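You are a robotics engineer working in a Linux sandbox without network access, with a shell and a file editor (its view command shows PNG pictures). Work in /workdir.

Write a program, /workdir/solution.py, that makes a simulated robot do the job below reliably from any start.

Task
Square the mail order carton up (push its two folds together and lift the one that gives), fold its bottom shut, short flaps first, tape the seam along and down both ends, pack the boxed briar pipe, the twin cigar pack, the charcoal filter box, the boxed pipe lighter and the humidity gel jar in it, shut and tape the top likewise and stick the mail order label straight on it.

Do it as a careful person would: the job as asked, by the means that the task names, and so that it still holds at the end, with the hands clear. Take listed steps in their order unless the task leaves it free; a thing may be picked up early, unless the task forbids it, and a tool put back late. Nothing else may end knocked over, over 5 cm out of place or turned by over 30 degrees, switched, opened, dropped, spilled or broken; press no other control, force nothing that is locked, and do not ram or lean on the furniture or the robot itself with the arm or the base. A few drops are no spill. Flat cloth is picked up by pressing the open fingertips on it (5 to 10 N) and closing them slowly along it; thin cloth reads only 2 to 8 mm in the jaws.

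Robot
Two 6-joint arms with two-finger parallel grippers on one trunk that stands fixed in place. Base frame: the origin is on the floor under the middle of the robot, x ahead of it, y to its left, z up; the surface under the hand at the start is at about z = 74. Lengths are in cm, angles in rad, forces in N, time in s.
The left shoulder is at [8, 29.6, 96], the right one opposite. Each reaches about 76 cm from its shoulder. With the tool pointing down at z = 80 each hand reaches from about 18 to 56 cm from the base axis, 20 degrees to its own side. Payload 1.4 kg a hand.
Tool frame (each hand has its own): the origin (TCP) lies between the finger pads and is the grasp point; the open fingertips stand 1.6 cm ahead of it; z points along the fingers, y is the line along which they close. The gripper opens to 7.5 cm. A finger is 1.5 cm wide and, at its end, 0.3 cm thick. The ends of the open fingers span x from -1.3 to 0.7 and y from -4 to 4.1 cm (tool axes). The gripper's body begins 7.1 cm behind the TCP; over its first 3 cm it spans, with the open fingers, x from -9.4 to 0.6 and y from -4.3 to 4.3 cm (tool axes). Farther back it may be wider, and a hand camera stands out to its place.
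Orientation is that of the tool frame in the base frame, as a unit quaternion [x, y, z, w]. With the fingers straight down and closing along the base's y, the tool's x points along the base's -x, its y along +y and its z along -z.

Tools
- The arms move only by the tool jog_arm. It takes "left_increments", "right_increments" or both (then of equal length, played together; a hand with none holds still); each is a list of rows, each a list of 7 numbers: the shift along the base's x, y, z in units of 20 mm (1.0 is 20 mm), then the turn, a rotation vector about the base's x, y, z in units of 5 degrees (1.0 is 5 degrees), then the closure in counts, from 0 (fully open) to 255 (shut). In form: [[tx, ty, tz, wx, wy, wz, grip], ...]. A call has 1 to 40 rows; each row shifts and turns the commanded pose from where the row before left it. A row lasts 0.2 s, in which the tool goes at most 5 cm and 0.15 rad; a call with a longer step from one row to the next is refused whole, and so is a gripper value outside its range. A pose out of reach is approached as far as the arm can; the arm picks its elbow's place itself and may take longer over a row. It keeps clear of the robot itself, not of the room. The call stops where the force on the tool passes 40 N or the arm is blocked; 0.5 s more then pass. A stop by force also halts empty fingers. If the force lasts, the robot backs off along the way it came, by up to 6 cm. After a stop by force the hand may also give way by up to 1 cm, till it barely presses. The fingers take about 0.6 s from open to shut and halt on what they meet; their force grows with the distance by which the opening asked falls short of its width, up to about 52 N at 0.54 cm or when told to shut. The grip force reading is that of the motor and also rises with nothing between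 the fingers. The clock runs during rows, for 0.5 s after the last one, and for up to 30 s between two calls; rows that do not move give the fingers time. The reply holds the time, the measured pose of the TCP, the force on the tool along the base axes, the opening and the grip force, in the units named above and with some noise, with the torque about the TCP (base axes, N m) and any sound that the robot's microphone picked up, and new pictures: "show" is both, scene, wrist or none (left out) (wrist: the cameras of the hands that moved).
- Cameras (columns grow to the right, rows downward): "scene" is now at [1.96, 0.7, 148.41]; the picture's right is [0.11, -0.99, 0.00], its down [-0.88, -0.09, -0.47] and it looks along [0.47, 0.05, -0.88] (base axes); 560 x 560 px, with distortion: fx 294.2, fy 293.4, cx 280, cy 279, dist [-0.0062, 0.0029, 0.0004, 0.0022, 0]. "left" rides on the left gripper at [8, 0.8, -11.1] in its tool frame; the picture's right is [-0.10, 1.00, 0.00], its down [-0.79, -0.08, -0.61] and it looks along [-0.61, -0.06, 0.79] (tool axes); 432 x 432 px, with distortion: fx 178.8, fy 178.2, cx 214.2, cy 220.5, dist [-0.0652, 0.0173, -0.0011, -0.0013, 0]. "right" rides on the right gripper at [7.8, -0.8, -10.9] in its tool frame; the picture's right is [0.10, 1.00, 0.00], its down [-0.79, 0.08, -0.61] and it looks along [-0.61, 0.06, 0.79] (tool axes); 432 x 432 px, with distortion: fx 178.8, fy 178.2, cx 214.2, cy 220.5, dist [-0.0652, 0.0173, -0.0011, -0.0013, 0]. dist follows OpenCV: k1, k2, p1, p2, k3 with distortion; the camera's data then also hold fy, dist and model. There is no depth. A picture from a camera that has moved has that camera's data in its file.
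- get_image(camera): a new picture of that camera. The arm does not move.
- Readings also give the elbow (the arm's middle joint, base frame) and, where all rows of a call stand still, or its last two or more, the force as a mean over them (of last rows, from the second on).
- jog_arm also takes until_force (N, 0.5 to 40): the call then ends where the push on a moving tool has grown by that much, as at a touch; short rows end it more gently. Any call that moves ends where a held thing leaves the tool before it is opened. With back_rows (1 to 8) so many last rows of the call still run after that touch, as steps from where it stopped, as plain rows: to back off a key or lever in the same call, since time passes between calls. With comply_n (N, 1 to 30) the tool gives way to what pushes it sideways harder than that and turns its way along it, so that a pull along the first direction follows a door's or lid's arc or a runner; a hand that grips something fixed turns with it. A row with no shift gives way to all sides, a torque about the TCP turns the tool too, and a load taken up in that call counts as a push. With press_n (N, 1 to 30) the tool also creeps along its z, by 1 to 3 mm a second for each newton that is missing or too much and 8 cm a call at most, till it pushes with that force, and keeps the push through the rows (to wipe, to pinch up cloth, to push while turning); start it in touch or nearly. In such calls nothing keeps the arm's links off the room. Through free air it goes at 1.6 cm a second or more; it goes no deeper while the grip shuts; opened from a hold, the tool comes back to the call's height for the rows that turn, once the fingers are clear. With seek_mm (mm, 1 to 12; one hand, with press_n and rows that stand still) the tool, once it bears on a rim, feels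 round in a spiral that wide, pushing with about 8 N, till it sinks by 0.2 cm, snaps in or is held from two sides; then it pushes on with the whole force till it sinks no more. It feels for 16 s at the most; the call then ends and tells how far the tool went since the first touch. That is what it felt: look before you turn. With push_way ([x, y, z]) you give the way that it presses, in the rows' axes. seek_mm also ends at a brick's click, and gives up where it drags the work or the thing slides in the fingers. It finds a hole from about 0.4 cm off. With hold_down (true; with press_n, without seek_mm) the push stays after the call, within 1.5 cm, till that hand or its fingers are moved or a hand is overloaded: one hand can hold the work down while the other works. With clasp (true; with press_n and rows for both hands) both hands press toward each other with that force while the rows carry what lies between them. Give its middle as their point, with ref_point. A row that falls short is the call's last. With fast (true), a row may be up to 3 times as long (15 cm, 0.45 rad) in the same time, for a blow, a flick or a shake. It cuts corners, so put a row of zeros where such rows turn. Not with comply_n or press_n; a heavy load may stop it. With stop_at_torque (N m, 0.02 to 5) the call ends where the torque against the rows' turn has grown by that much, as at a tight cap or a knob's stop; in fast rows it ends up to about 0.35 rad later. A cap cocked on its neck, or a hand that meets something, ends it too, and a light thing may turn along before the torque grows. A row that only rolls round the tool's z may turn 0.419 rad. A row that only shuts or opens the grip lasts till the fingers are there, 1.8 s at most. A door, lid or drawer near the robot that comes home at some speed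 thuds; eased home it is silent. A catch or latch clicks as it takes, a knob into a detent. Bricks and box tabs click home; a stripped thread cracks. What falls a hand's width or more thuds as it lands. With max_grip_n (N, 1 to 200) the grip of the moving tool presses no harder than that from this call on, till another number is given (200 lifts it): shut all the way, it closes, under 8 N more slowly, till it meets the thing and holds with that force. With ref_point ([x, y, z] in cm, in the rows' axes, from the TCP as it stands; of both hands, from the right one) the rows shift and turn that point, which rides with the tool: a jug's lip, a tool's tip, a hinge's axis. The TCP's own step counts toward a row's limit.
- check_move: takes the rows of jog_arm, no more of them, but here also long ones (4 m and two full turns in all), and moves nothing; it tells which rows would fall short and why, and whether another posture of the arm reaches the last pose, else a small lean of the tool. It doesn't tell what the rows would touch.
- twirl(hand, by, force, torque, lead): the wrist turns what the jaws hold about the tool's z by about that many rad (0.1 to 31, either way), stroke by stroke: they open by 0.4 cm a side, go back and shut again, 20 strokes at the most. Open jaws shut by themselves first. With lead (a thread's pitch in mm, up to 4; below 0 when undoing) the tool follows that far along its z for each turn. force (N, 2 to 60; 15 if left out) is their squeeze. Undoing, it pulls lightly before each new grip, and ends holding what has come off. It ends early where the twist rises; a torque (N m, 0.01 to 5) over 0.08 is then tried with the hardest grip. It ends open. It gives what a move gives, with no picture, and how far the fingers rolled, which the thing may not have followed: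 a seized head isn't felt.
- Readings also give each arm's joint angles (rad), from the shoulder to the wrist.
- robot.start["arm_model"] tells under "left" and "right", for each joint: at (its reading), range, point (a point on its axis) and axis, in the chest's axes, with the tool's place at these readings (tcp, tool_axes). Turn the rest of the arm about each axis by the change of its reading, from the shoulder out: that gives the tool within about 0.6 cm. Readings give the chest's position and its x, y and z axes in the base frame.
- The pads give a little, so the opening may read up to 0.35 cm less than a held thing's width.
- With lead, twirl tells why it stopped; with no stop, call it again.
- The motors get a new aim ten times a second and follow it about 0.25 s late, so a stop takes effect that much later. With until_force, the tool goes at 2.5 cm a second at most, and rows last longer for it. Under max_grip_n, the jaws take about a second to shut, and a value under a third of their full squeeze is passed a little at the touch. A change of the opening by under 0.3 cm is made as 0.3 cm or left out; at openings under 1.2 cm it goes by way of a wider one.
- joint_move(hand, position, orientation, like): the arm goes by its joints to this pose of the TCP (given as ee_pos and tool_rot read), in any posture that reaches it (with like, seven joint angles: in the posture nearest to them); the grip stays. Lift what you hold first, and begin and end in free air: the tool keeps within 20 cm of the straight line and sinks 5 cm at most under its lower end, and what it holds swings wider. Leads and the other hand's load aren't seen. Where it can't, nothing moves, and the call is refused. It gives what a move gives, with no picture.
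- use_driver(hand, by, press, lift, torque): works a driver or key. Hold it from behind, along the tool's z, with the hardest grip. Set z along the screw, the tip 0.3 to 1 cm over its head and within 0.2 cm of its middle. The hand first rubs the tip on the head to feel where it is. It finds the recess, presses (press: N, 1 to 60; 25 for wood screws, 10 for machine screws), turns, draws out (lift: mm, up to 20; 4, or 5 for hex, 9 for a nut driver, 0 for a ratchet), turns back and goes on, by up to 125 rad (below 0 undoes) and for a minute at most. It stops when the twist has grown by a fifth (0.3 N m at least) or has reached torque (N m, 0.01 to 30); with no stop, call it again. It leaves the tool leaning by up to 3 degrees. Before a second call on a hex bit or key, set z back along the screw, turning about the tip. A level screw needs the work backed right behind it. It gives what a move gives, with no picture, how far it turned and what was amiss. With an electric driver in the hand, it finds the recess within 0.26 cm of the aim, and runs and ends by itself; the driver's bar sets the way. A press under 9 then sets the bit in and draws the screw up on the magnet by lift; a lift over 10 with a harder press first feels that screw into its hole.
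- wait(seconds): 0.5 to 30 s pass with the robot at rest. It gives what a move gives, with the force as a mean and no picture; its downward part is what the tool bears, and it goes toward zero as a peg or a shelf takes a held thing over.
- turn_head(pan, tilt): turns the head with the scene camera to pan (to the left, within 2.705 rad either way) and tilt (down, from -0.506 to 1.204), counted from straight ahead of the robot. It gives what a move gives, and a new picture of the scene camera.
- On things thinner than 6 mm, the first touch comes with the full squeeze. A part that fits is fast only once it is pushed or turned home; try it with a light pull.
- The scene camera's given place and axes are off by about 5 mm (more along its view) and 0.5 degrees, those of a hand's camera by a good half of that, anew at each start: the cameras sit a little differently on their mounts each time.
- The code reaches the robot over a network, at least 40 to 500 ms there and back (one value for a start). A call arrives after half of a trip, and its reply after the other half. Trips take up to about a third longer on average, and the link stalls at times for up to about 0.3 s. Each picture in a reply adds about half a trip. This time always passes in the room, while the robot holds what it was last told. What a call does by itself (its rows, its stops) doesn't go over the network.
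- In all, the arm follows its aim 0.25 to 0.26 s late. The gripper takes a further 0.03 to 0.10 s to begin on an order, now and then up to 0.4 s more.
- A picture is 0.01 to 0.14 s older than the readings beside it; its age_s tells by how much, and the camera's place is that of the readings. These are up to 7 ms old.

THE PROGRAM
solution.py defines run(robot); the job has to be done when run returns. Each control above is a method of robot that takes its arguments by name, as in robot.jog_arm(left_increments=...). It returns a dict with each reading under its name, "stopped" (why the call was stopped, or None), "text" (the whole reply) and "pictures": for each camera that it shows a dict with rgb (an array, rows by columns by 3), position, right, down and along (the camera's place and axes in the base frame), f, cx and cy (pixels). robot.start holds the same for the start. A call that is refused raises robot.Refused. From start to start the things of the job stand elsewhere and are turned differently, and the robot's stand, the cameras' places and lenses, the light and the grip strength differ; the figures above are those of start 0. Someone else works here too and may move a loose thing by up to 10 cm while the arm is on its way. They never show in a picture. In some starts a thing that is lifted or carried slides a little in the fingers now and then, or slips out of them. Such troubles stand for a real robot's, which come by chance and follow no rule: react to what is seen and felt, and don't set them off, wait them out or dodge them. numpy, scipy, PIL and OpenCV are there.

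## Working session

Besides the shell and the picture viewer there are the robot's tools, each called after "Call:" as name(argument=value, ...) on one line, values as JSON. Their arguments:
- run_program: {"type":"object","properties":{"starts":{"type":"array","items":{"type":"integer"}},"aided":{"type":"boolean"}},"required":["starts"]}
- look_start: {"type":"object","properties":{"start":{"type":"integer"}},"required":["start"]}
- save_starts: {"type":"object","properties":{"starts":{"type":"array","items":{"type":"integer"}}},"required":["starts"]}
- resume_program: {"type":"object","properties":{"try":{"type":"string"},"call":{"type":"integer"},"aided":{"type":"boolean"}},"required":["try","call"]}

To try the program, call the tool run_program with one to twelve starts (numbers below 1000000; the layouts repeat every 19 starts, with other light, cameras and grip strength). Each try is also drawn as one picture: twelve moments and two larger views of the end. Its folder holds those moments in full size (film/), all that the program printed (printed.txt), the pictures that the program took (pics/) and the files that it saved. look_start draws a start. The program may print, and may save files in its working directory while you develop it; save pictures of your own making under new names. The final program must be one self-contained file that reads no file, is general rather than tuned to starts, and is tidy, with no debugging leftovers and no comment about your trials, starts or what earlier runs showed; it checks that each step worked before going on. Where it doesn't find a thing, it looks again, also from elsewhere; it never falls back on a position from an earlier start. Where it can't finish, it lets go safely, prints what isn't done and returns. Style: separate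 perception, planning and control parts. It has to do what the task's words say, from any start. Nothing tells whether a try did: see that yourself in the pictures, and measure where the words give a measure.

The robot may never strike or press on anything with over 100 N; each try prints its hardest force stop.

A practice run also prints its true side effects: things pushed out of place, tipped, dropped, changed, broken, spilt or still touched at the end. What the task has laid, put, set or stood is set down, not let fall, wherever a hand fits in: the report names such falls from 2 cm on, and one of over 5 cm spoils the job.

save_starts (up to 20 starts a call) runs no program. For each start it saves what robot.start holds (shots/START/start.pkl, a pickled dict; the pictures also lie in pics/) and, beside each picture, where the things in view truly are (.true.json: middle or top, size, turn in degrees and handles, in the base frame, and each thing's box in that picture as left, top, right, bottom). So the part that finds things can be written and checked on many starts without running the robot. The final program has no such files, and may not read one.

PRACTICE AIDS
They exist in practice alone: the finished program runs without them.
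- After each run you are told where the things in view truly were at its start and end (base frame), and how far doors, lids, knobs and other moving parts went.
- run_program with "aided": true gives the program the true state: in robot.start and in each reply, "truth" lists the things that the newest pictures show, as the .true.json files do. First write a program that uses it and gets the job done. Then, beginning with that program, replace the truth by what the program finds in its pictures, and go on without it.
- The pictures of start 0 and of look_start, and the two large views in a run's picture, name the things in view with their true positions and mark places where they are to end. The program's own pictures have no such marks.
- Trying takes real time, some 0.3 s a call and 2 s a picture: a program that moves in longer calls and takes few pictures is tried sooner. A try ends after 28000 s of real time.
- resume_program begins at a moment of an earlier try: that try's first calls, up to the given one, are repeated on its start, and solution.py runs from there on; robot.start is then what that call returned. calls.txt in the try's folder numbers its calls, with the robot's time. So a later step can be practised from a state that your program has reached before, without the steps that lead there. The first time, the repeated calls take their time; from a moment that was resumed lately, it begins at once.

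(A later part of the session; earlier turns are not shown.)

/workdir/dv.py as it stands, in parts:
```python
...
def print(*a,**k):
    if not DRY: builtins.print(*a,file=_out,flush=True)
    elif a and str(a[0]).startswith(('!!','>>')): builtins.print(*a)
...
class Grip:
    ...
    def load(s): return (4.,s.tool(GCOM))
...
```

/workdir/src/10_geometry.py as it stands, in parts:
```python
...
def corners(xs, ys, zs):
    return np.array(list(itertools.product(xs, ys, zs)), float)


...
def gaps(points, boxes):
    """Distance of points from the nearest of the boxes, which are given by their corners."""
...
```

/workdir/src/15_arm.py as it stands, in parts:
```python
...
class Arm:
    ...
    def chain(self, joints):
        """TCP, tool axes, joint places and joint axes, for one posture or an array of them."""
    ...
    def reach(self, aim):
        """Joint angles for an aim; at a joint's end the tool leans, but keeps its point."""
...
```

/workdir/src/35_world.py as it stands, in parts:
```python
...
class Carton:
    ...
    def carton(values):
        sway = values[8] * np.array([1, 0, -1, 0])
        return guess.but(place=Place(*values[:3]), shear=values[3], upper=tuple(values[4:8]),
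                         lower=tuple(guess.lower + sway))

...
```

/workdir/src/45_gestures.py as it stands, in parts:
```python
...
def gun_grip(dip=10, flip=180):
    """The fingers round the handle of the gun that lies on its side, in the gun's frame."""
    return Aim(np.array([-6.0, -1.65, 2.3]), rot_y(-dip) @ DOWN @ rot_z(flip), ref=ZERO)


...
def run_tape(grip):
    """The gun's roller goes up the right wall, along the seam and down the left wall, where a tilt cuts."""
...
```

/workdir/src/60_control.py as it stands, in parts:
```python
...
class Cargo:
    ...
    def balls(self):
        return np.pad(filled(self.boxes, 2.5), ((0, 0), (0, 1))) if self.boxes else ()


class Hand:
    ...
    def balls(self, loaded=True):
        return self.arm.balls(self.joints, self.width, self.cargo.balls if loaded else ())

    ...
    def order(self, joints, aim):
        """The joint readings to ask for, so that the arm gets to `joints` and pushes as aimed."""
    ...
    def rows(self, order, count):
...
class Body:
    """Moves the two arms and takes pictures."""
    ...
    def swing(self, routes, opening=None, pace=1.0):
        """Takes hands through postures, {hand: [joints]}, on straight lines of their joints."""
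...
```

```bash
cd /workdir && export OMP_NUM_THREADS=1 && sed -n 1,149p src/10_geometry.py | grep -n "^def \|^class \|^[A-Z]" ; cat src/35_world.py; grep -n "PLATE\|TRUNK" src/*.py | head; cat > t3.py <<'E'
from lib import *
import pickle
for s,c in((9,181),(13,143),(14,160),(0,160)):
    L,S=pickle.load(open(f'runs/062_start{s}/log.pkl','rb'))
    if s==0: c=[n for n,w,r in L if w.startswith('tape221')][1]
    st=pickle.loads([x for x in S if x[0]<c][-1][-1]); H=st['hands']; w=st['world']
    way=run_tape(gun_grip()).way(0,w.carton.rim)
    R=H[RIGHT]; print('start',s,w.carton.place)
    for part in("second half", "second edge", "second wall", "cut", "leave"):
      for a in way[part]:
        q=R.arm.reach(a); o=R.order(q,a)
        out=[]
        for ql in (H[LEFT].told,H[LEFT].readings):
            cl,rl=Arm(LEFT).balls(ql,0); cr,rr=Arm(RIGHT).balls(o,2.2)
            D=cdist(cl,cr)-rl[:,None]-rr; i,j=np.unravel_index(D.argmin(),D.shape); out.append('%.1f L%d R%d'%(D.min(),i,j))
        print('  ',part,out)
E
python3 t3.py
```

```text
3:Parts: geometry and arm model, perception, planning, control, and the job's steps.
4:Lengths are in cm, forces in N, joint angles in rad and all other angles in degrees.
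23:X, Y, Z = np.eye(3)
24:ZERO = np.zeros(3)
25:DOWN = np.diag([-1.0, 1.0, -1.0])
26:TABLE_Z = 74.0
29:def sind(angle):
33:def cosd(angle):
37:def wrap(angle, period=360.0):
41:def norm(vector):
45:def unit(vector):
49:def heading(vector):
53:def turn(axis, radians):
61:def rot_x(angle):
65:def rot_y(angle):
69:def rot_z(angle):
73:def from_rotvec(vector):
78:def to_rotvec(matrix):
82:def frame(z, x):
89:def corners(xs, ys, zs):
93:def cylinder(x, y, radius, heights):
99:class Place:
131:def gaps(points, boxes):
141:def filled(boxes, step=2.0):
# ======================================================================================
# Perception: keeping track of the carton and the other things
# ======================================================================================

@dataclass
class Carton:
    """The opened carton. It stands or lies; `upper` are the flaps that point up or to the robot."""
    place: Place
    lying: bool = False
    shear: float = 90.0
    upper: tuple = (0, 0, 0, 0)
    lower: tuple = (0, 0, 0, 0)

    @property
    def height(self):
        return WALL + (FLAP if self.lower[1] < 45 else BOARD / 2)

    @property
    def rim(self):
        """The frame at the height of the upper hinges, in the middle of the carton once it is square."""
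        return self.place.sub(WIDTH / 2 * (sind(self.shear) - 1), -WIDTH / 2 * cosd(self.shear), up=self.height)

    @property
    def solids(self):
        if self.lying:
            return self.place.put(lying_solids(self.shear, self.upper, self.lower))
        return self.place.sub(up=self.height - WALL / 2).put(tube_solids(self.shear, self.upper, self.lower))

    def but(self, **changes):
        return replace(self, **changes)


def fit_carton(views, guess, loose):
    """Fits place and bends to the outline; `loose` is how far (degrees) the shear may be off."""
    def carton(values):
        sway = values[8] * np.array([1, 0, -1, 0])
        return guess.but(place=Place(*values[:3]), shear=values[3], upper=tuple(values[4:8]),
                         lower=tuple(guess.lower + sway))

    bends = [0.5 if bend > 87 else 6 for bend in guess.upper]
    fit = fit_outlines(lambda values: [(view, carton(values).solids, "card") for view in views],
                       [*guess.place, guess.shear, *guess.upper, 0], [2, 2, 6, loose, *bends, 3], (14, 10, 7, 5, 3, 2, 2))
    return fit.support, carton(fit.values)


def overlay_carton(view, guess, loose, table):
    """Shifts, turns and shears the guess until its silhouette covers the most card."""
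    room = view.silhouette(table.put([np.vstack([TABLE_TOP, TABLE_TOP + 25 * Z])]))
    evidence = cv2.pyrDown((2 * view.mask("card") * room - 1) * (1 - view.hidden))
    middle = guess.place.at(up=guess.height / 2)
    pixel = view.project(middle)
    reach = int(7 * view.focal[0] / norm(middle - view.position))
    trials = []
    for turned, shear in itertools.product(range(-30, 31, 6), np.arange(-(loose // 5), loose // 5 + 1) * 10):
        trial = guess.but(place=guess.place.sub(yaw=turned), shear=max(guess.shear + shear, 3))
        scores = cv2.matchTemplate(np.pad(evidence, reach), cv2.pyrDown(view.silhouette(trial.solids)), cv2.TM_CCORR)
        _, score, _, spot = cv2.minMaxLoc(scores)
        x, y, _ = view.on_level(pixel + 2 * (np.array(spot) - reach), middle[2])[0]
        trials.append((score, trial.but(place=Place(x, y, trial.place.yaw))))
    return max(trials, key=lambda trial: trial[0])[1]


class World:
    """Where the table, the carton and the other things were last seen."""

    def __init__(self):
        self.errors = {"scene": np.zeros(6), LEFT: np.zeros(15), RIGHT: np.zeros(15)}
        self.table = None
        self.carton = None
        self.places = {}

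    @property
    def boards(self):
        return self.carton.solids if self.carton else []

    def solids(self, but=None):
        solids = [solid for name, place in self.places.items() if name != but for solid in place.put(SHAPES[name].solids)]
        return solids + self.boards

    def bounds(self, but=()):
        return [box for name, place in self.places.items() if name not in but for box in place.put(SHAPES[name].bounds)]

    def obstacles(self, but=(), carton=False):
        """The loose things, the robot's plate and whatever may stand beyond the table's edges."""
        depth, width = TABLE_SIZE / 2 + 10
        walls = [corners((depth, depth + 30), (-width, width), (-74, 100))]
        walls += [corners((10 - depth, depth), (side * width, side * (width + 30)), (-74, 100)) for side in (1, -1)]
        return self.bounds(but) + self.table.put(walls) + [PLATE] + self.boards * carton

    def room_on_table(self, points):
        return (TABLE_SIZE / 2 - np.abs(self.table.local(points)[..., :2])).min(-1)

    def survey(self, scene, names):
        """Looks for things in the scene camera's view and tells which were not found."""
        self.table = self.table or find_table(scene)
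        if self.table is None:
            return list(names)
        missing = []
        for name in names:
            search = functools.partial(find_thing, scene, name, self.table, self.solids(but=name))
            place = (name in self.places and search(self.places[name])) or search()
            if place and name != LEAFLET:
                place = fit_thing([scene], name, place, self.bounds((name,)) + self.boards)
            if place:
                self.places[name] = place
            else:
                missing.append(name)
        return missing

    def confirm(self, views, name):
        """Refines the place of a thing and tells whether it still lies there."""
        place = fit_thing(views, name, self.places[name], self.bounds((name,)) + self.boards)
        self.places[name] = place or self.places[name]
        return place is not None

    def follow_carton(self, views, loose=1.0):
        """Refines the carton's place and shape, and tells whether it was found."""
        def unobstructed(view):
            clutter = view.silhouette(self.bounds(), 1) * (1 - view.silhouette(self.carton.solids, 2))
            other = copy.copy(view)
            other.hidden = np.maximum(view.hidden, clutter * cv2.dilate(view.mask("card"), np.ones((3, 3))))
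            return other

        views = [unobstructed(view) for view in views]
        fits = [fit_carton(views, self.carton, loose)]
        if fits[0][0] < 0.75:
            fits.append(fit_carton(views, overlay_carton(views[0], self.carton, loose, self.table), loose))
        support, carton = max(fits, key=lambda fit: fit[0])
        if support > 0.45:
            self.carton = carton
        return support > 0.45


src/25_things.py:8:PLATE = corners((-20, 15), (-42, 42), (87.5, 89))
src/35_world.py:88:        return self.bounds(but) + self.table.put(walls) + [PLATE] + self.boards * carton
src/50_layout.py:34:    costs = np.array([gesture.only("set").rate(arm, slot.sub(yaw=yaw), [PLATE], carton.solids) for yaw in turns])
src/60_control.py:195:        return view.without([PLATE], 3) if camera == "scene" else view
start 9 Place(x=np.float64(32.77183860810659), y=np.float64(-12.864467559264579), yaw=np.float64(36.153983086979345), z=74.0)
   second half ['11.3 L11 R34', '5.3 L11 R34']
   second half ['8.1 L5 R36', '8.4 L5 R36']
   second half ['5.2 L10 R36', '5.8 L10 R36']
   second edge ['6.2 L10 R36', '6.6 L10 R40']
   second edge ['4.9 L10 R36', '5.0 L10 R36']
   second edge ['4.9 L10 R36', '5.7 L10 R40']
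   second wall ['7.4 L10 R44', '7.8 L9 R64']
   second wall ['7.6 L9 R64', '7.8 L9 R64']
   cut ['9.3 L10 R64', '9.4 L10 R64']
   cut ['10.5 L5 R36', '8.9 L11 R33']
   leave ['7.3 L10 R40', '8.1 L10 R44']
   leave ['5.0 L10 R36', '5.8 L10 R40']
   leave ['6.6 L4 R36', '5.7 L4 R36']
start 13 Place(x=np.float64(37.60832810735171), y=np.float64(-8.222576427273946), yaw=np.float64(48.692261782713366), z=74.0)
   second half ['11.6 L11 R34', '4.3 L11 R33']
   second half ['8.8 L5 R36', '9.3 L6 R35']
   second half ['6.4 L10 R36', '6.9 L10 R36']
   second edge ['6.9 L10 R36', '7.2 L10 R36']
   second edge ['6.1 L10 R36', '6.0 L10 R36']
   second edge ['6.1 L10 R36', '6.6 L10 R36']
   second wall ['8.5 L10 R40', '9.3 L10 R44']
   second wall ['9.5 L9 R64', '9.6 L9 R64']
   cut ['10.2 L5 R35', '10.7 L10 R64']
   cut ['10.0 L5 R36', '10.0 L11 R33']
   leave ['7.6 L10 R36', '8.5 L10 R40']
   leave ['6.0 L10 R36', '6.5 L10 R36']
   leave ['7.7 L4 R34', '6.9 L4 R36']
start 14 Place(x=np.float64(41.67445767253155), y=np.float64(-7.092494809300829), yaw=np.float64(38.065681585682405), z=74.0)
   second half ['9.8 L11 R34', '5.1 L11 R36']
   second half ['5.9 L5 R36', '6.6 L5 R44']
   second half ['2.7 L4 R40', '2.8 L10 R56']
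   second edge ['2.3 L4 R36', '2.7 L4 R44']
   second edge ['1.1 L4 R36', '1.4 L4 R40']
   second edge ['1.0 L10 R50', '1.1 L10 R56']
   second wall ['2.2 L10 R64', '2.0 L10 R64']
   second wall ['2.8 L10 R63', '3.2 L10 R63']
   cut ['4.7 L10 R64', '4.9 L10 R64']
   cut ['7.5 L6 R36', '5.1 L11 R33']
   leave ['3.7 L4 R44', '4.5 L10 R64']
   leave ['1.6 L10 R44', '1.6 L10 R56']
   leave ['3.6 L4 R34', '2.3 L4 R36']
start 0 Place(x=np.float64(38.73835719750874), y=np.float64(-6.6912152570842425), yaw=np.float64(52.28530595175781), z=74.0)
   second half ['8.9 L11 R34', '3.1 L11 R34']
   second half ['9.8 L6 R35', '9.7 L11 R33']
   second half ['7.5 L10 R36', '8.3 L10 R40']
   second edge ['7.5 L10 R36', '8.1 L10 R36']
   second edge ['6.5 L10 R36', '6.7 L10 R36']
   second edge ['7.0 L10 R36', '7.7 L10 R36']
   second wall ['9.6 L10 R44', '10.1 L9 R64']
   second wall ['10.1 L9 R64', '10.3 L9 R64']
   cut ['11.0 L10 R64', '11.1 L11 R33']
   cut ['10.3 L6 R36', '7.7 L11 R33']
   leave ['8.5 L10 R40', '9.4 L10 R44']
   leave ['6.8 L10 R36', '7.5 L10 R36']
   leave ['7.8 L4 R36', '7.3 L4 R36']
```

```bash
cd /workdir && export OMP_NUM_THREADS=1 && cat > t4.py <<'E'
from lib import *
import pickle
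rng=np.random.default_rng(1)
A={h:Arm(h) for h in SIDE}
def sample(h,lo,hi):
    while 1:
        q=rng.uniform(JOINT_LOW+.03,JOINT_HIGH-.03,(4000,6)); q[:,0]=rng.uniform(-.5,2.0,4000); q[:,1]=rng.uniform(-.7,1.2,4000)
        t,R,_,_=A[h].chain(q); ok=((t>lo)&(t<hi)).all(1)&(R[:,2,2]<.25)
        if ok.any(): return q[ok][0]
tests=[]
for k in range(260):
    h=(LEFT,RIGHT)[k%2]
    while 1:
        q=sample(h,(8,-25,78),(30,25,118))
        c,r=A[h].balls(q,2.2); m=(np.abs(c[:,1])<22)
        if m.any() and (c[m,0]-r[m]).min()<(3 if k%4<2 else 13): break
    mid=q.copy(); mid[0]=min(q[0]-.5,.6)
    tests.append({h:np.vstack([np.linspace(HOME[h],mid,9)[1:],np.linspace(mid,q,33)[1:]])})
for k in range(300):
    while 1:
        q={h:sample(h,(18,-18,80),(52,18,112)) for h in SIDE}
        path={}
        for h in SIDE:
            mid=q[h].copy(); mid[0]-=.25; path[h]=np.vstack([np.linspace(HOME[h],mid,9)[1:],np.linspace(mid,q[h],33)[1:]])
        cl,rl=A[LEFT].balls(path[LEFT],2.2); cr,rr=A[RIGHT].balls(path[RIGHT],2.2)
        g=np.array([(cdist(a,b)-rl[:,None]-rr).min() for a,b in zip(cl,cr)])
        if g[:9].min()>9 and g[-1]<-.5 and min((gaps(cl,[PLATE])-rl).min(),(gaps(cr,[PLATE])-rr).min())>1.5: break
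    tests.append(path)
pickle.dump(tests,open('probe.pkl','wb'))
E
time python3 t4.py; cat > solution.py <<'E'
import sys; sys.path.insert(0,'/workdir')
from lib import *
import pickle
def run(robot):
    b=Body(robot); b.swing({h:[HOME[h]] for h in SIDE},2.2); out=[]
    for t in pickle.load(open('/workdir/probe.pkl','rb')):
        k={}
        for h,path in t.items():
            H=copy.copy(b.hands[h]); k[h+'_increments']=[H.rows(q,1)[0] for q in path]
        try: out.append(robot.check_move(**k)['text'])
        except robot.Refused as e: out.append('REF '+str(e))
    pickle.dump(out,open('probe_out.pkl','wb'))
E
```

```text
real	2m39.445s
user	2m16.773s
sys	0m17.564s
```

Call:
run_program(starts=[9])

```text
start 9: the program ran to its end; ended at 128 s after 561 calls; force stops 0; side effects: none; picture: runs/064_start9/film.png
truly, at the start (base frame, cm): mail order carton middle [37.0, 3.4, 74.2], turned -98.0 degrees; boxed briar pipe middle [58.5, 10.2, 75.9], turned -84.0 degrees; mail order carton inside top [32.6, 4.0, 82.8], turned -98.0 degrees; twin cigar pack middle [38.0, 39.1, 75.3], turned -84.0 degrees; charcoal filter box middle [46.7, 32.5, 75.7], turned 101.0 degrees; boxed pipe lighter middle [58.4, 27.5, 75.4], turned 21.0 degrees; humidity gel jar middle [27.9, 29.9, 75.9], turned -30.0 degrees; mail order label middle [48.9, -35.1, 81.5], turned -98.0 degrees; red tape gun middle [32.0, -47.0, 76.9], turned 2.0 degrees; label feeder middle [51.5, -35.4, 77.7], turned -98.0 degrees; mail order carton right wall middle [34.2, -17.4, 74.5], turned to 2.0 degrees (shut 90.0, open 0.0); mail order carton right bottom flap middle [25.2, -16.2, 74.5], turned to -0.0 degrees (shut 90.0, open 0.0); mail order carton back wall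 middle [34.7, -13.4, 75.2], turned to 178.0 degrees (shut 90.0, open 0.0); mail order carton back bottom flap middle [25.4, -12.1, 75.2], turned to 0.0 degrees (shut 90.0, open 0.0); mail order carton back top flap middle [44.0, -14.7, 75.2], turned to 0.0 degrees (shut 90.0, open 0.0)
truly, at the end (base frame, cm): mail order carton middle [37.0, 3.4, 74.2], turned -98.0 degrees; boxed briar pipe middle [58.5, 10.2, 75.9], turned -84.0 degrees; mail order carton inside top [32.6, 4.0, 82.8], turned -98.0 degrees; twin cigar pack middle [38.0, 39.1, 75.3], turned -84.0 degrees; charcoal filter box middle [46.7, 32.5, 75.7], turned 101.0 degrees; boxed pipe lighter middle [58.4, 27.5, 75.4], turned 21.0 degrees; humidity gel jar middle [27.9, 29.9, 75.9], turned -30.0 degrees; mail order label middle [48.9, -35.1, 81.5], turned -98.0 degrees; red tape gun middle [32.0, -47.0, 76.9], turned 2.0 degrees
truly, parts that move: mail order carton right wall turns from 90 (shut) to 0 (open) degrees: 2 at the start, 2 to 2 on the way, 2 at the end; mail order carton right bottom flap turns from 90 (shut) to 0 (open) degrees: -0 at the start, -0 to -0 on the way, -0 at the end; mail order carton back wall turns from 90 (shut) to 0 (open) degrees: 178 at the start, 178 to 178 on the way, 178 at the end; mail order carton back bottom flap turns from 90 (shut) to 0 (open) degrees: 0 at the start, 0 to 0 on the way, 0 at the end; mail order carton back top flap turns from 90 (shut) to 0 (open) degrees: 0 at the start, 0 to 0 on the way, 0 at the end
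```

```bash
cd /workdir && export OMP_NUM_THREADS=1 && cat > t5.py <<'E'
from lib import *
import pickle,re,collections
T=pickle.load(open('probe.pkl','rb')); O=pickle.load(open('runs/064_start9/probe_out.pkl','rb'))
print(O[0][:500]); print(O[300][:500])
print(collections.Counter((k<260,(re.findall(r'\(row \d+: ([^;]*);',o) or [o[:40]])[0]) for k,o in enumerate(O)))
E
python3 t5.py
```

```text
left hand would fall short: row 34, 35, 36, 37, 38, 39, 40 (row 34: the arm would meet the robot's body; short by 0.7 cm and 0.017 rad; no clear posture reaches the last pose from here)
every row is in reach
Counter({(False, 'every row is in reach'): 236, (True, 'every row is in reach'): 143, (True, "the arm would meet the robot's body"): 106, (False, 'the arm would meet the other arm'): 64, (True, 'the arm would meet the other arm'): 11})
```

```bash
cd /workdir && export OMP_NUM_THREADS=1 && cat >> t5.py <<'E'
A={h:Arm(h) for h in SIDE}
def gap(ql,qr):
    cl,rl=A[LEFT].balls(ql,2.2); cr,rr=A[RIGHT].balls(qr,2.2); D=cdist(cl,cr)-rl[:,None]-rr; i,j=np.unravel_index(D.argmin(),D.shape); return '%.1f(%d,%d)'%(D.min(),i,j)
o1=[]
for k,(t,o) in enumerate(zip(T,O)):
    m=re.search(r'(left|right) hand would.*?\(row (\d+): ([^;]*);',o)
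    if m and 'other' in m[3]:
        r=int(m[2])-1; q={h:t[h][r] if h in t else HOME[h] for h in SIDE}
        o1.append(f'{m[1][0]}{r} {gap(q[LEFT],q[RIGHT])}')
print(' | '.join(o1))
print([gap(t[LEFT][-1],t[RIGHT][-1]) for t,o in list(zip(T,O))[260:330] if 'every' in o])
E
python3 t5.py | tail -2
```

```text
l34 3.2(2,5) | l33 1.1(2,9) | l39 -0.1(2,10) | r39 -2.0(6,2) | r33 5.9(9,3) | l33 -1.8(2,9) | l37 1.8(55,6) | r39 0.6(10,2) | r37 4.9(5,2) | l36 -0.2(19,10) | l31 2.0(0,10) | l39 -2.0(27,20) | l32 0.7(3,35) | r33 0.5(44,18) | r36 0.0(55,2) | l39 -1.5(28,63) | l35 -0.1(8,2) | r28 -0.6(1,11) | r35 -0.7(36,2) | r33 -0.0(63,22) | l36 0.1(2,63) | r37 -1.2(45,22) | l33 -0.5(39,20) | l39 -0.9(11,17) | r27 3.7(2,5) | r33 -0.1(35,2) | l36 -0.6(2,35) | r38 -0.6(64,7) | l28 0.2(2,22) | l33 0.9(3,64) | l35 0.6(1,36) | r33 1.0(2,3) | r28 -0.1(17,63) | l34 -0.8(27,1) | l28 0.7(64,3) | r38 -1.5(28,19) | r33 -0.5(20,7) | r39 -0.7(2,19) | r25 0.9(2,52) | l36 -0.0(2,34) | l33 -0.7(2,55) | r31 -0.0(2,50) | l37 0.2(2,22) | l26 0.0(2,34) | l34 0.4(3,11) | r37 -0.3(1,36) | r30 0.9(33,3) | l37 -0.1(0,2) | r33 0.2(56,2) | l34 1.4(36,6) | l25 -0.0(11,2) | r32 0.1(3,11) | l34 -0.1(25,2) | r30 0.4(2,2) | r38 -0.0(27,3) | r34 -2.5(16,24) | r38 -0.9(2,11) | l29 0.6(35,2) | l32 0.8(35,3) | r37 0.1(2,52) | r36 -0.1(11,1) | l32 -0.1(0,2) | l38 -0.4(34,63) | l35 0.0(27,2) | l29 0.5(18,20) | r28 0.8(34,3) | r38 -1.1(30,48) | l32 1.3(5,64) | r36 -1.2(55,12) | l30 0.6(2,2) | l33 0.8(3,20) | l28 0.2(2,64) | l27 0.9(58,2) | l35 0.2(2,26) | r26 1.1(3,64)
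['-1.4(59,20)', '-0.9(11,36)', '-1.4(35,3)', '-1.1(63,41)', '-2.7(37,3)', '-1.6(47,2)', '-0.9(2,56)', '-2.9(1,49)', '-2.1(3,49)', '-1.1(64,2)', '-3.2(0,64)', '-0.9(27,11)', '-0.6(63,20)', '-1.1(35,2)', '-3.0(55,16)', '-4.4(2,2)', '-1.5(11,0)', '-1.0(30,42)', '-0.7(22,1)', '-3.2(2,49)', '-1.2(55,26)', '-0.7(49,2)', '-2.5(2,36)', '-2.1(3,2)', '-2.2(63,2)', '-3.7(3,64)', '-1.6(2,2)', '-0.9(28,33)', '-1.6(11,50)', '-3.1(16,64)', '-2.0(3,56)', '-3.0(42,2)', '-1.3(11,43)', '-3.1(1,31)', '-0.6(56,38)', '-0.6(64,40)', '-3.5(2,3)', '-1.9(2,2)', '-0.8(53,36)', '-0.7(41,63)', '-1.0(57,40)', '-0.9(60,38)', '-0.6(63,0)', '-2.8(3,20)', '-3.7(16,3)', '-1.7(61,19)', '-1.4(39,2)', '-1.1(11,2)', '-2.4(8,35)', '-0.7(3,33)', '-4.0(63,1)', '-0.8(42,7)', '-1.2(37,60)', '-2.0(43,2)', '-0.8(37,28)', '-0.5(50,7)', '-1.3(61,58)', '-2.9(19,16)', '-1.4(2,1)', '-3.8(2,11)', '-5.9(16,1)']
```

```bash
cd /workdir && export OMP_NUM_THREADS=1 && cat > t6.py <<'E'
from lib import *
import pickle,re
T=pickle.load(open('probe.pkl','rb')); O=pickle.load(open('runs/064_start9/probe_out.pkl','rb'))
A={h:Arm(h) for h in SIDE}
free=[];hit=[]
for t,o in list(zip(T,O))[:260]:
    (h,p),=t.items(); m=re.search(r'\(row (\d+): ([^;]*); short by ([\d.]+)',o)
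    r=int(m[1])-1 if m else 41
    c,rad=A[h].balls(p[:max(r-2,1)],2.2); free.append(c)
    if m and 'body' in m[2]: hit.append(A[h].balls(p[r-1],2.2)[0])
free=np.vstack(free); hit=np.array(hit); print(free.shape,hit.shape)
pickle.dump((free,hit,rad),open('body.pkl','wb'))
P=free.reshape(-1,3); R=np.tile(rad,len(free))
print('min x by |y| (cols 0,3,..) and z')
for z in range(72,140,3):
    row=[]
    for y in range(0,33,3):
        d2=R**2-np.maximum(np.abs(np.abs(P[:,1])-y)-1,0)**2-np.maximum(np.abs(P[:,2]-z)-1,0)**2; m=d2>0
        row.append('%5.1f'%(P[m,0]-np.sqrt(d2[m])).min() if m.any() else '    .')
    print(z,*row)
g=(gaps(hit,[PLATE])-rad).min(1); print(np.round(np.sort(g),1))
E
python3 t6.py
```

```text
(8200, 65, 3) (106, 65, 3)
min x by |y| (cols 0,3,..) and z
72  30.4  26.3  26.2  32.6  19.7  18.2  18.5  20.8     .     .     .
75  18.3  15.4  16.2  32.0  19.3  17.9  14.6  14.8  17.4  17.9  19.1
78  18.8  15.6  16.5  22.2  19.4  17.6  14.5  14.8  17.1  17.2  18.8
81  18.8  18.5  18.8  17.4  17.3  17.2  17.3  17.0  16.7  18.3  19.1
84  18.2  17.9  16.8  17.1  17.1  17.1  17.0  17.1  17.1  18.2  18.8
87   4.1   3.1   2.8  12.5   9.7   9.7   9.0   9.7  13.0  15.0  15.6
90   2.9   0.3   1.1   6.4   5.8   0.1  -0.6   4.0   8.8  10.7  14.0
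93   1.6  -0.5  -0.4   3.5   3.1  -0.1  -0.7   2.9   8.1   9.7  15.3
96   0.9  -0.7   0.5   1.3   0.4   1.0   2.4   2.0   7.8  11.7  13.1
99   0.9   0.3  -0.8  -1.2  -1.6  -1.3  -1.2  -0.8   3.4  11.4  14.3
102   0.2   0.0  -1.2  -1.2  -1.4  -1.6  -1.4  -2.9  -3.3  -2.3  -2.9
105   0.0  -0.1  -1.1  -2.1  -4.2  -3.7  -3.3  -4.0  -3.0  -4.1  -4.5
108  -0.3  -2.4  -3.2  -2.8  -4.6  -4.1  -2.8  -4.6  -6.2  -7.4  -7.8
111  -0.6  -2.5  -3.6  -4.0  -3.1  -2.3  -2.3  -5.9  -7.3  -8.3  -8.6
114  -1.2  -2.5  -3.6  -4.0  -3.1  -2.1  -7.1  -9.3 -10.6 -11.6 -11.9
117  -1.2  -2.5  -3.3  -2.8  -2.1  -3.6  -8.0  -9.8 -11.2 -12.0 -12.3
120  -0.2  -0.4  -2.0  -2.1  -2.9  -3.1  -7.2  -9.2 -10.5 -11.3 -11.5
123   0.4  -1.1  -2.7  -2.7  -2.5  -2.8  -1.6  -4.9  -6.6  -7.4  -7.6
126   0.5  -1.9  -2.6  -3.0  -3.4  -2.6  -1.5  -0.2   0.1  -1.8  -2.3
129   1.2  -1.3  -1.2  -2.9  -3.3  -2.3  -1.0  -1.2   0.2   0.7   2.0
132   2.5   2.3   3.1   2.9   0.4   0.1  -1.3  -1.5  -0.2   1.3   5.3
135   4.6   5.0   5.1   5.2   5.2   5.0  -0.5  -0.6   1.2   7.7  10.7
138   5.3   5.8  15.6  21.3  24.9  26.8  25.8  24.4  22.4  20.3  19.9
[-2.9 -2.6 -2.3 -2.1 -1.9 -1.6 -1.5 -1.5 -1.4 -1.4 -1.1 -1.  -1.  -1.  -0.9 -0.6 -0.6 -0.5 -0.5 -0.4 -0.4 -0.4 -0.2 -0.2  0.1  0.2  0.3  0.4  0.6  0.6  0.7  0.7  0.8  0.8  0.8  0.9  1.
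  1.2  1.2  1.3  1.4  1.4  1.5  1.6  1.6  1.6  1.7  1.7  1.7  1.7  1.7  1.7  1.8  1.8  1.8  1.9  2.   2.   2.1  2.1  2.3  2.4  2.4  2.5  2.5  2.8  2.9  3.   3.1  3.2  3.3  3.4  3.6  3.6
  3.8  3.9  4.   4.1  4.4  4.4  4.4  4.5  4.6  4.6  4.6  5.2  5.4  5.8  6.4  6.5  7.5  7.6  7.6  7.6  8.   8.1  8.2  8.6  9.3  9.6 11.2 11.4 14.6 15.6 15.8 15.9]
```

View /workdir/runs/062_start13/film.png

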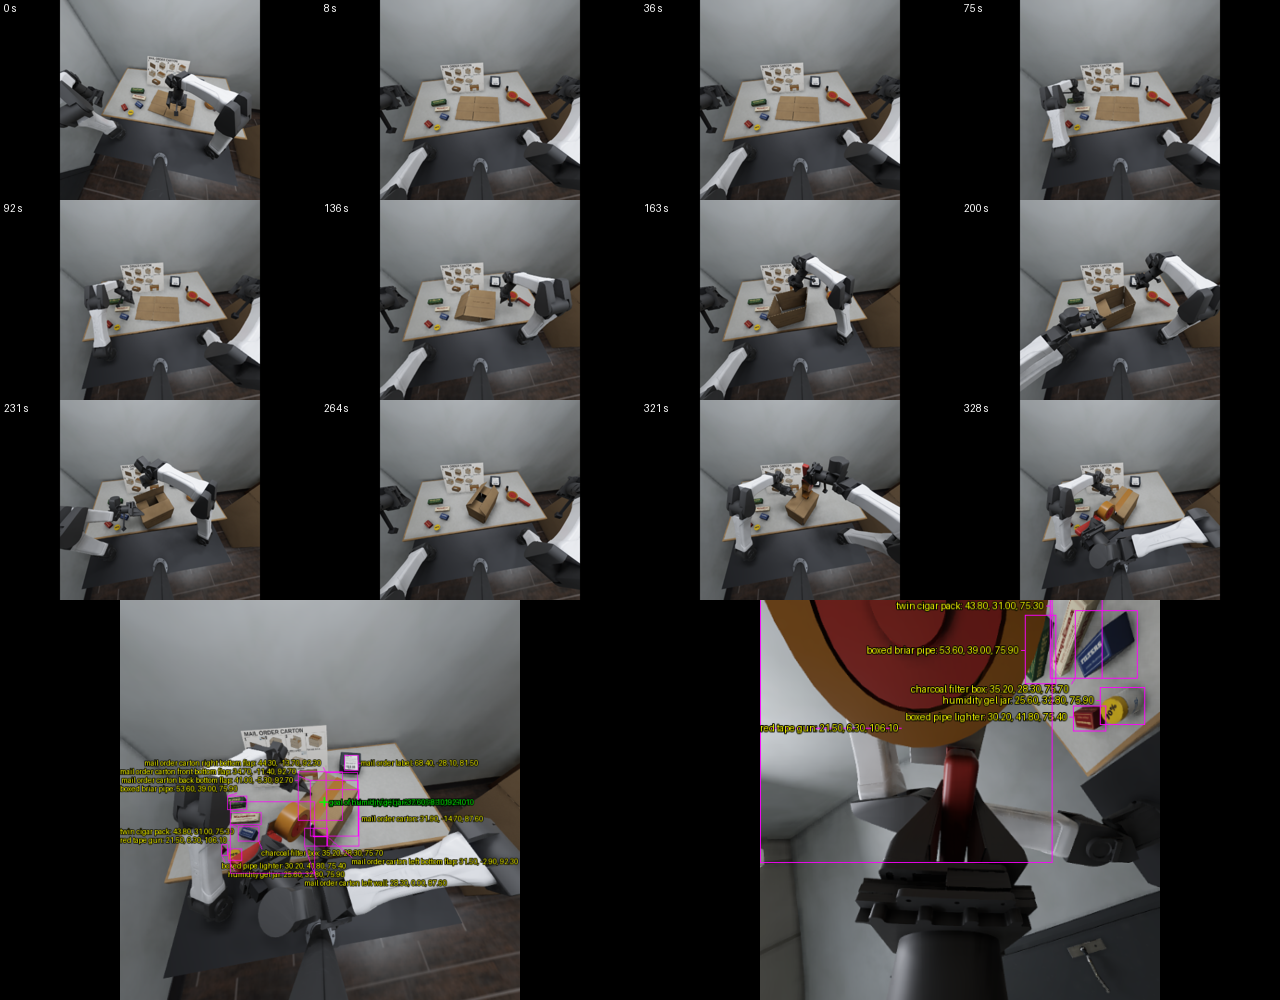

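```bash
cd /workdir && export OMP_NUM_THREADS=1 && cat > t7.py <<'E'
from lib import *
import pickle
free,hit,rad=pickle.load(open('body.pkl','rb'))
def mast(c,x0): d=np.hypot(c[...,0]-x0,c[...,1])-rad; return d.min(1),d.argmin(1)
def pl(c): d=gaps(c,[corners((-20,15),(-42,42),(70,89))])-rad; return d.min(1),d.argmin(1)
p,pi=pl(hit)
for x0 in(-6,-4,-2,0):
    m,i=mast(hit,x0); s=p>3; print(x0,np.round(np.percentile(m[s],[0,10,30,50,70,90,100]),1),'free',np.round(np.percentile(mast(free,x0)[0],[0,.1,.5,1]),1))
m,i=mast(hit,-4)
for k in np.argsort(m):
    c=hit[k,pi[k]]
    print('m%.1f(%d z%.0f) p%.1f(%d %.0f,%.0f,%.0f)'%(m[k],i[k],hit[k,i[k],2],p[k],pi[k],*c),end=' | ')
print(); print(np.round(np.percentile(pl(free)[0],[0,.1,.5,1,2]),1))
for h,q in((RIGHT,[1.691,-0.021,2.077,-0.187,2.697,-0.614]),(RIGHT,[1.698,-0.019,2.119,-0.37,2.527,-0.824]),(LEFT,[0.88,0.326,2.616,-1.086,1.45,0.684])):
    c=Arm(h).balls(np.array([q]),2.2)[0]; print(mast(c,-4),pl(c))
E
python3 t7.py
```

```text
-6 [ 3.7  4.2  4.7  5.8 26.8 28.3 30.6] free [4.8 6.1 7.4 8.3]
-4 [ 1.8  2.3  2.8  3.8 26.5 27.6 29.4] free [2.9 4.2 5.6 6.4]
-2 [-0.1  0.5  1.1  1.9 26.2 27.  27.8] free [1.1 2.5 3.8 4.6]
0 [-1.7 -1.4 -0.4  0.1 25.5 26.3 26.7] free [-0.3  0.7  1.9  2.7]
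m1.8(2 z104) p3.1(36 16,-8,92) | m2.1(2 z113) p9.3(35 16,2,98) | m2.2(11 z96) p3.0(34 14,7,92) | m2.3(2 z110) p5.4(11 2,11,96) | m2.4(1 z120) p15.9(9 6,28,109) | m2.5(1 z113) p8.2(11 5,7,99) | m2.7(11 z111) p14.6(9 6,34,108) | m2.7(11 z97) p6.5(11 0,-2,97) | m2.8(11 z100) p8.1(34 16,-3,97) | m3.3(3 z129) p15.6(9 6,25,109) | m3.4(3 z112) p7.6(11 8,4,99) | m3.4(3 z106) p2.5(11 9,-9,94) | m3.4(3 z109) p-1.9(11 2,5,89) | m3.5(3 z115) p15.8(9 6,-26,109) | m3.5(3 z107) p-1.4(41 14,-5,88) | m3.6(3 z99) p2.4(11 14,6,93) | m3.7(3 z120) p9.6(11 3,-3,101) | m3.8(3 z105) p4.6(11 3,-20,96) | m3.9(3 z114) p7.6(11 8,-0,99) | m3.9(3 z113) p11.4(19 8,-10,101) | m4.1(3 z100) p6.4(3 4,-0,100) | m8.1(8 z111) p-1.5(49 14,-2,88) | m9.0(5 z104) p-2.6(3 10,-14,91) | m10.0(11 z91) p0.2(11 7,5,91) | m10.9(6 z108) p-1.4(17 15,13,91) | m11.2(6 z114) p-0.2(49 15,-13,89) | m11.3(7 z101) p-2.1(17 15,12,90) | m11.8(5 z109) p1.6(0 16,-19,94) | m12.9(2 z98) p-2.3(55 14,-15,87) | m13.0(4 z110) p1.9(11 19,18,85) | m13.0(3 z98) p-1.0(17 16,1,91) | m13.3(18 z99) p0.7(11 18,-3,87) | m13.4(5 z113) p-0.9(56 15,12,89) | m13.7(7 z113) p0.9(51 17,12,90) | m14.0(2 z105) p-2.9(33 11,21,86) | m14.0(3 z94) p-2.9(0 13,-4,90) | m14.0(5 z108) p-0.6(0 18,11,89) | m14.4(8 z108) p-0.4(19 16,6,88) | m14.7(20 z92) p-0.6(62 15,-1,90) | m14.9(11 z98) p1.2(52 17,-5,89) | m15.1(4 z110) p1.8(18 20,13,88) | m15.7(11 z93) p-0.4(3 17,20,92) | m15.7(19 z93) p-1.2(49 14,11,88) | m15.7(33 z87) p-2.4(35 13,4,87) | m15.8(4 z106) p1.7(18 20,-9,86) | m15.9(3 z98) p1.4(11 18,4,83) | m16.0(4 z108) p1.4(3 21,9,89) | m16.5(5 z112) p0.1(1 18,1,90) | m16.6(11 z94) p1.4(28 18,-12,86) | m16.6(4 z110) p0.8(3 20,5,89) | m16.9(5 z114) p2.0(11 19,10,83) | m17.4(3 z91) p-1.6(3 16,7,91) | m17.4(6 z111) p0.6(20 17,-9,89) | m17.5(10 z106) p1.6(8 20,-1,91)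 | m17.8(6 z108) p1.0(28 17,10,88) | m18.0(10 z107) p1.6(3 21,-1,87) | m18.2(4 z111) p1.4(3 21,-0,88) | m18.4(63 z90) p-0.5(63 14,8,90) | m18.6(19 z92) p-0.2(63 14,9,90) | m18.7(10 z108) p1.8(3 21,-1,88) | m18.7(3 z97) p-2.3(0 16,-11,90) | m19.7(3 z94) p0.4(3 16,13,94) | m19.9(8 z106) p1.1(11 18,-13,83) | m20.6(4 z117) p0.3(11 15,-39,91) | m20.7(10 z108) p1.5(33 17,-17,79) | m20.8(33 z88) p-0.5(33 15,9,88) | m21.5(19 z85) p1.4(19 18,7,85) | m21.5(4 z119) p8.6(11 12,-35,100) | m21.6(34 z84) p1.3(34 16,-7,84) | m21.6(10 z110) p1.7(0 20,-11,87) | m21.6(10 z108) p1.8(3 21,-10,87) | m21.8(10 z110) p0.9(28 17,-18,86) | m21.8(10 z111) p0.8(1 19,-12,88) | m22.0(6 z113) p1.4(19 18,8,85) | m22.9(7 z111) p1.3(11 18,14,83) | m22.9(5 z114) p-1.4(11 16,-18,77) | m23.6(6 z115) p1.5(11 19,-15,84) | m23.6(9 z102) p1.4(0 20,-16,81) | m24.3(10 z113) p0.8(3 17,19,94) | m24.3(3 z104) p1.0(11 18,-19,86) | m24.8(4 z122) p4.4(11 12,36,95) | m25.7(35 z85) p1.4(33 17,16,84) | m25.7(7 z109) p1.1(11 18,22,82) | m26.2(10 z115) p1.3(19 17,18,87) | m26.7(10 z114) p7.6(11 16,30,99) | m26.8(10 z115) p2.1(52 18,-26,90) | m26.9(11 z83) p2.2(11 19,17,83) | m27.1(9 z109) p1.7(25 17,28,90) | m27.1(9 z107) p8.0(38 23,-33,93) | m27.2(9 z109) p1.7(20 18,-21,89) | m27.3(9 z109) p2.2(11 19,-24,83) | m27.3(9 z109) p3.7(20 20,-24,83) | m27.3(9 z109) p2.3(14 17,-30,92) | m27.4(9 z108) p11.2(33 25,33,95) | m27.4(9 z109) p3.2(33 18,29,83) | m27.5(9 z105) p-0.4(11 17,22,89) | m27.6(9 z108) p7.5(11 14,26,99) | m27.6(10 z116) p5.8(33 21,35,89) | m28.0(9 z107) p3.2(34 18,-39,91) | m28.1(9 z107) p2.4(33 18,29,85) | m28.4(9 z105) p1.8(20 18,-30,79) | m29.4(33 z84) p3.3(34 19,19,82) | m29.6(9 z107) p1.7(11 19,-30,89) | m29.8(9 z107) p2.5(34 18,-37,80) | m31.7(33 z82) p0.6(11 16,-33,91) | m32.8(34 z84) p1.1(20 17,33,83) | 
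[-2.9 -2.6 -1.9 -1.2 -0.5]
(array([3.18]), array([18])) (array([15.29]), array([11]))
(array([2.97]), array([18])) (array([15.9]), array([9]))
(array([20.59]), array([11])) (array([1.42]), array([11]))
```

```bash
cd /workdir && cat > solution.py <<'E'
def run(robot):
    def show(r): print(r['left_ee_pos'],r['left_force'],r['right_ee_pos'],r['right_force'],[l for l in r['text'].split('\n') if 'reach' in l or 'stop' in l])
    show(robot.start)
    z=[[0,0,0,0,0,0,255]]*3
    show(robot.jog_arm(right_increments=z))
    show(robot.jog_arm(left_increments=z))
    show(robot.jog_arm(right_increments=[[0,.25,0,0,0,0,255]]*8))
    show(robot.jog_arm(right_increments=z))
    show(robot.jog_arm(right_increments=[[0,-.25,0,0,0,0,255]]*4))
E
```

```text
(no output)
```

Call:
resume_program(try="062_start14", call=160, aided=true)

```text
start 14: the program ran to its end; ended at 408 s after 5 calls; force stops 0; side effects: wc carton back is still touched; wc carton back bottom is still touched; wc gun is still touched; picture: runs/065_start14/film.png
truly, at the start (base frame, cm): mail order carton middle [47.5, 2.0, 74.2], turned -93.0 degrees; boxed briar pipe middle [68.4, 19.7, 75.9], turned -28.0 degrees; mail order carton inside top [43.1, 2.2, 82.8], turned -93.0 degrees; twin cigar pack middle [59.0, 34.3, 75.3], turned 73.0 degrees; charcoal filter box middle [49.0, 43.2, 75.7], turned -147.0 degrees; boxed pipe lighter middle [45.7, 21.8, 75.4], turned -101.0 degrees; humidity gel jar middle [34.9, 23.8, 75.9], turned 72.0 degrees; mail order label middle [62.4, -35.5, 81.5], turned -93.0 degrees; mail order carton front bottom flap middle [38.2, 2.5, 74.2], turned to 0.0 degrees (shut 90.0, open 0.0); mail order carton back bottom flap middle [37.2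, -14.5, 75.2], turned to 0.0 degrees (shut 90.0, open 0.0); mail order carton left bottom flap middle [38.8, 6.5, 74.9], turned to 0.0 degrees (shut 90.0, open 0.0); mail order carton back wall middle [46.6, -15.0, 75.2], turned to 178.0 degrees (shut 90.0, open 0.0); mail order carton left wall middle [47.8, 6.0, 74.9], turned to 2.0 degrees (shut 90.0, open 0.0); mail order carton front top flap middle [56.9, 1.4, 74.2], turned to 0.0 degrees (shut 90.0, open 0.0); mail order carton back top flap middle [55.9, -15.5, 75.2], turned to 0.0 degrees (shut 90.0, open 0.0); mail order carton left top flap middle [56.7, 5.4, 74.9], turned to 0.0 degrees (shut 90.0, open 0.0)
truly, at the end (base frame, cm): mail order carton middle [34.9, -12.4, 87.6], turned -52.0 degrees; boxed briar pipe middle [68.4, 19.7, 75.9], turned -28.0 degrees; mail order carton inside top [41.7, -7.1, 92.1], turned -52.0 degrees; twin cigar pack middle [59.0, 34.3, 75.3], turned 73.0 degrees; charcoal filter box middle [49.0, 43.2, 75.7], turned -147.0 degrees; boxed pipe lighter middle [45.0, 29.9, 75.4], turned -150.0 degrees; humidity gel jar middle [34.9, 23.8, 75.9], turned 72.0 degrees; mail order label middle [62.4, -35.5, 81.5], turned -93.0 degrees; mail order carton back bottom flap middle [45.3, -4.6, 92.7], turned to 89.9 degrees (shut 90.0, open 0.0); mail order carton back wall middle [48.7, -1.9, 87.6], turned to 90.9 degrees (shut 90.0, open 0.0); red tape gun middle [29.3, 7.2, 106.7], turned -49.0 degrees; mail order carton left bottom flap middle [36.6, -0.6, 92.3], turned to 90.0 degrees (shut 90.0, open 0.0); mail order carton front bottom flap middle [38.3, -9.8, 92.7], turned to 90.3 degrees (shut 90.0, open 0.0); mail order carton right bottom flap middle [47.0, -13.7,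 92.3], turned to 90.0 degrees (shut 90.0, open 0.0); mail order carton left wall middle [34.0, 2.8, 87.6], turned to 89.1 degrees (shut 90.0, open 0.0); mail order carton left top flap middle [33.9, 2.9, 78.7], turned to -1.2 degrees (shut 90.0, open 0.0)
truly, parts that move: mail order carton front bottom flap turns from 90 (shut) to 0 (open) degrees: 0 at the start, 0 to 90.3 on the way, 90.3 at the end; mail order carton back bottom flap turns from 90 (shut) to 0 (open) degrees: 0 at the start, 0 to 89.9 on the way, 89.9 at the end; mail order carton left bottom flap turns from 90 (shut) to 0 (open) degrees: 0 at the start, 0 to 90 on the way, 90 at the end; mail order carton back wall turns from 90 (shut) to 0 (open) degrees: 178 at the start, 90.8 to 178 on the way, 90.9 at the end; mail order carton left wall turns from 90 (shut) to 0 (open) degrees: 2 at the start, 2 to 89.2 on the way, 89.1 at the end; mail order carton front top flap turns from 90 (shut) to 0 (open) degrees: 0 at the start, -0.7 to 0 on the way, -0.7 at the end; mail order carton back top flap turns from 90 (shut) to 0 (open) degrees: 0 at the start, 0 to 0 on the way, 0 at the end; mail order carton left top flap turns from 90 (shut) to 0 (open) degrees: 0 at the start, -1.2 to 0 on the way, -1.2 at the end
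[47.73, 0.1, 93.59] [-0.1, -0.3, 19.6] [28.15, 12.44, 107.9] [-0.6, -4.7, -0.2] ['right hand out of reach, approached as far as the arm can: row 2 (row 2: the arm would meet the other arm; short by 1.0 cm and 0.035 rad)']
[47.73, 0.1, 93.59] [1.1, -0.1, 20.4] [28.15, 12.44, 107.9] [0.0, -5.5, 0.8] []
[47.73, 0.1, 93.59] [0.4, -0.1, 20.6] [28.15, 12.44, 107.9] [-1.3, -3.9, 0.2] []
[47.73, 0.1, 93.59] [0.8, 0.6, 19.8] [28.15, 12.44, 107.9] [0.1, -3.7, 0.2] ['right hand out of reach, approached as far as the arm can: row 1 (row 1: the arm would meet the other arm; short by 0.4 cm and 0.0 rad)']
[47.73, 0.1, 93.59] [-0.3, 0.0, 20.6] [28.15, 12.44, 107.9] [0.5, -3.9, 0.6] []
[47.73, 0.1, 93.59] [0.7, 0.6, 19.6] [27.97, 11.61, 108.15] [1.9, 3.4, 2.1] []
```

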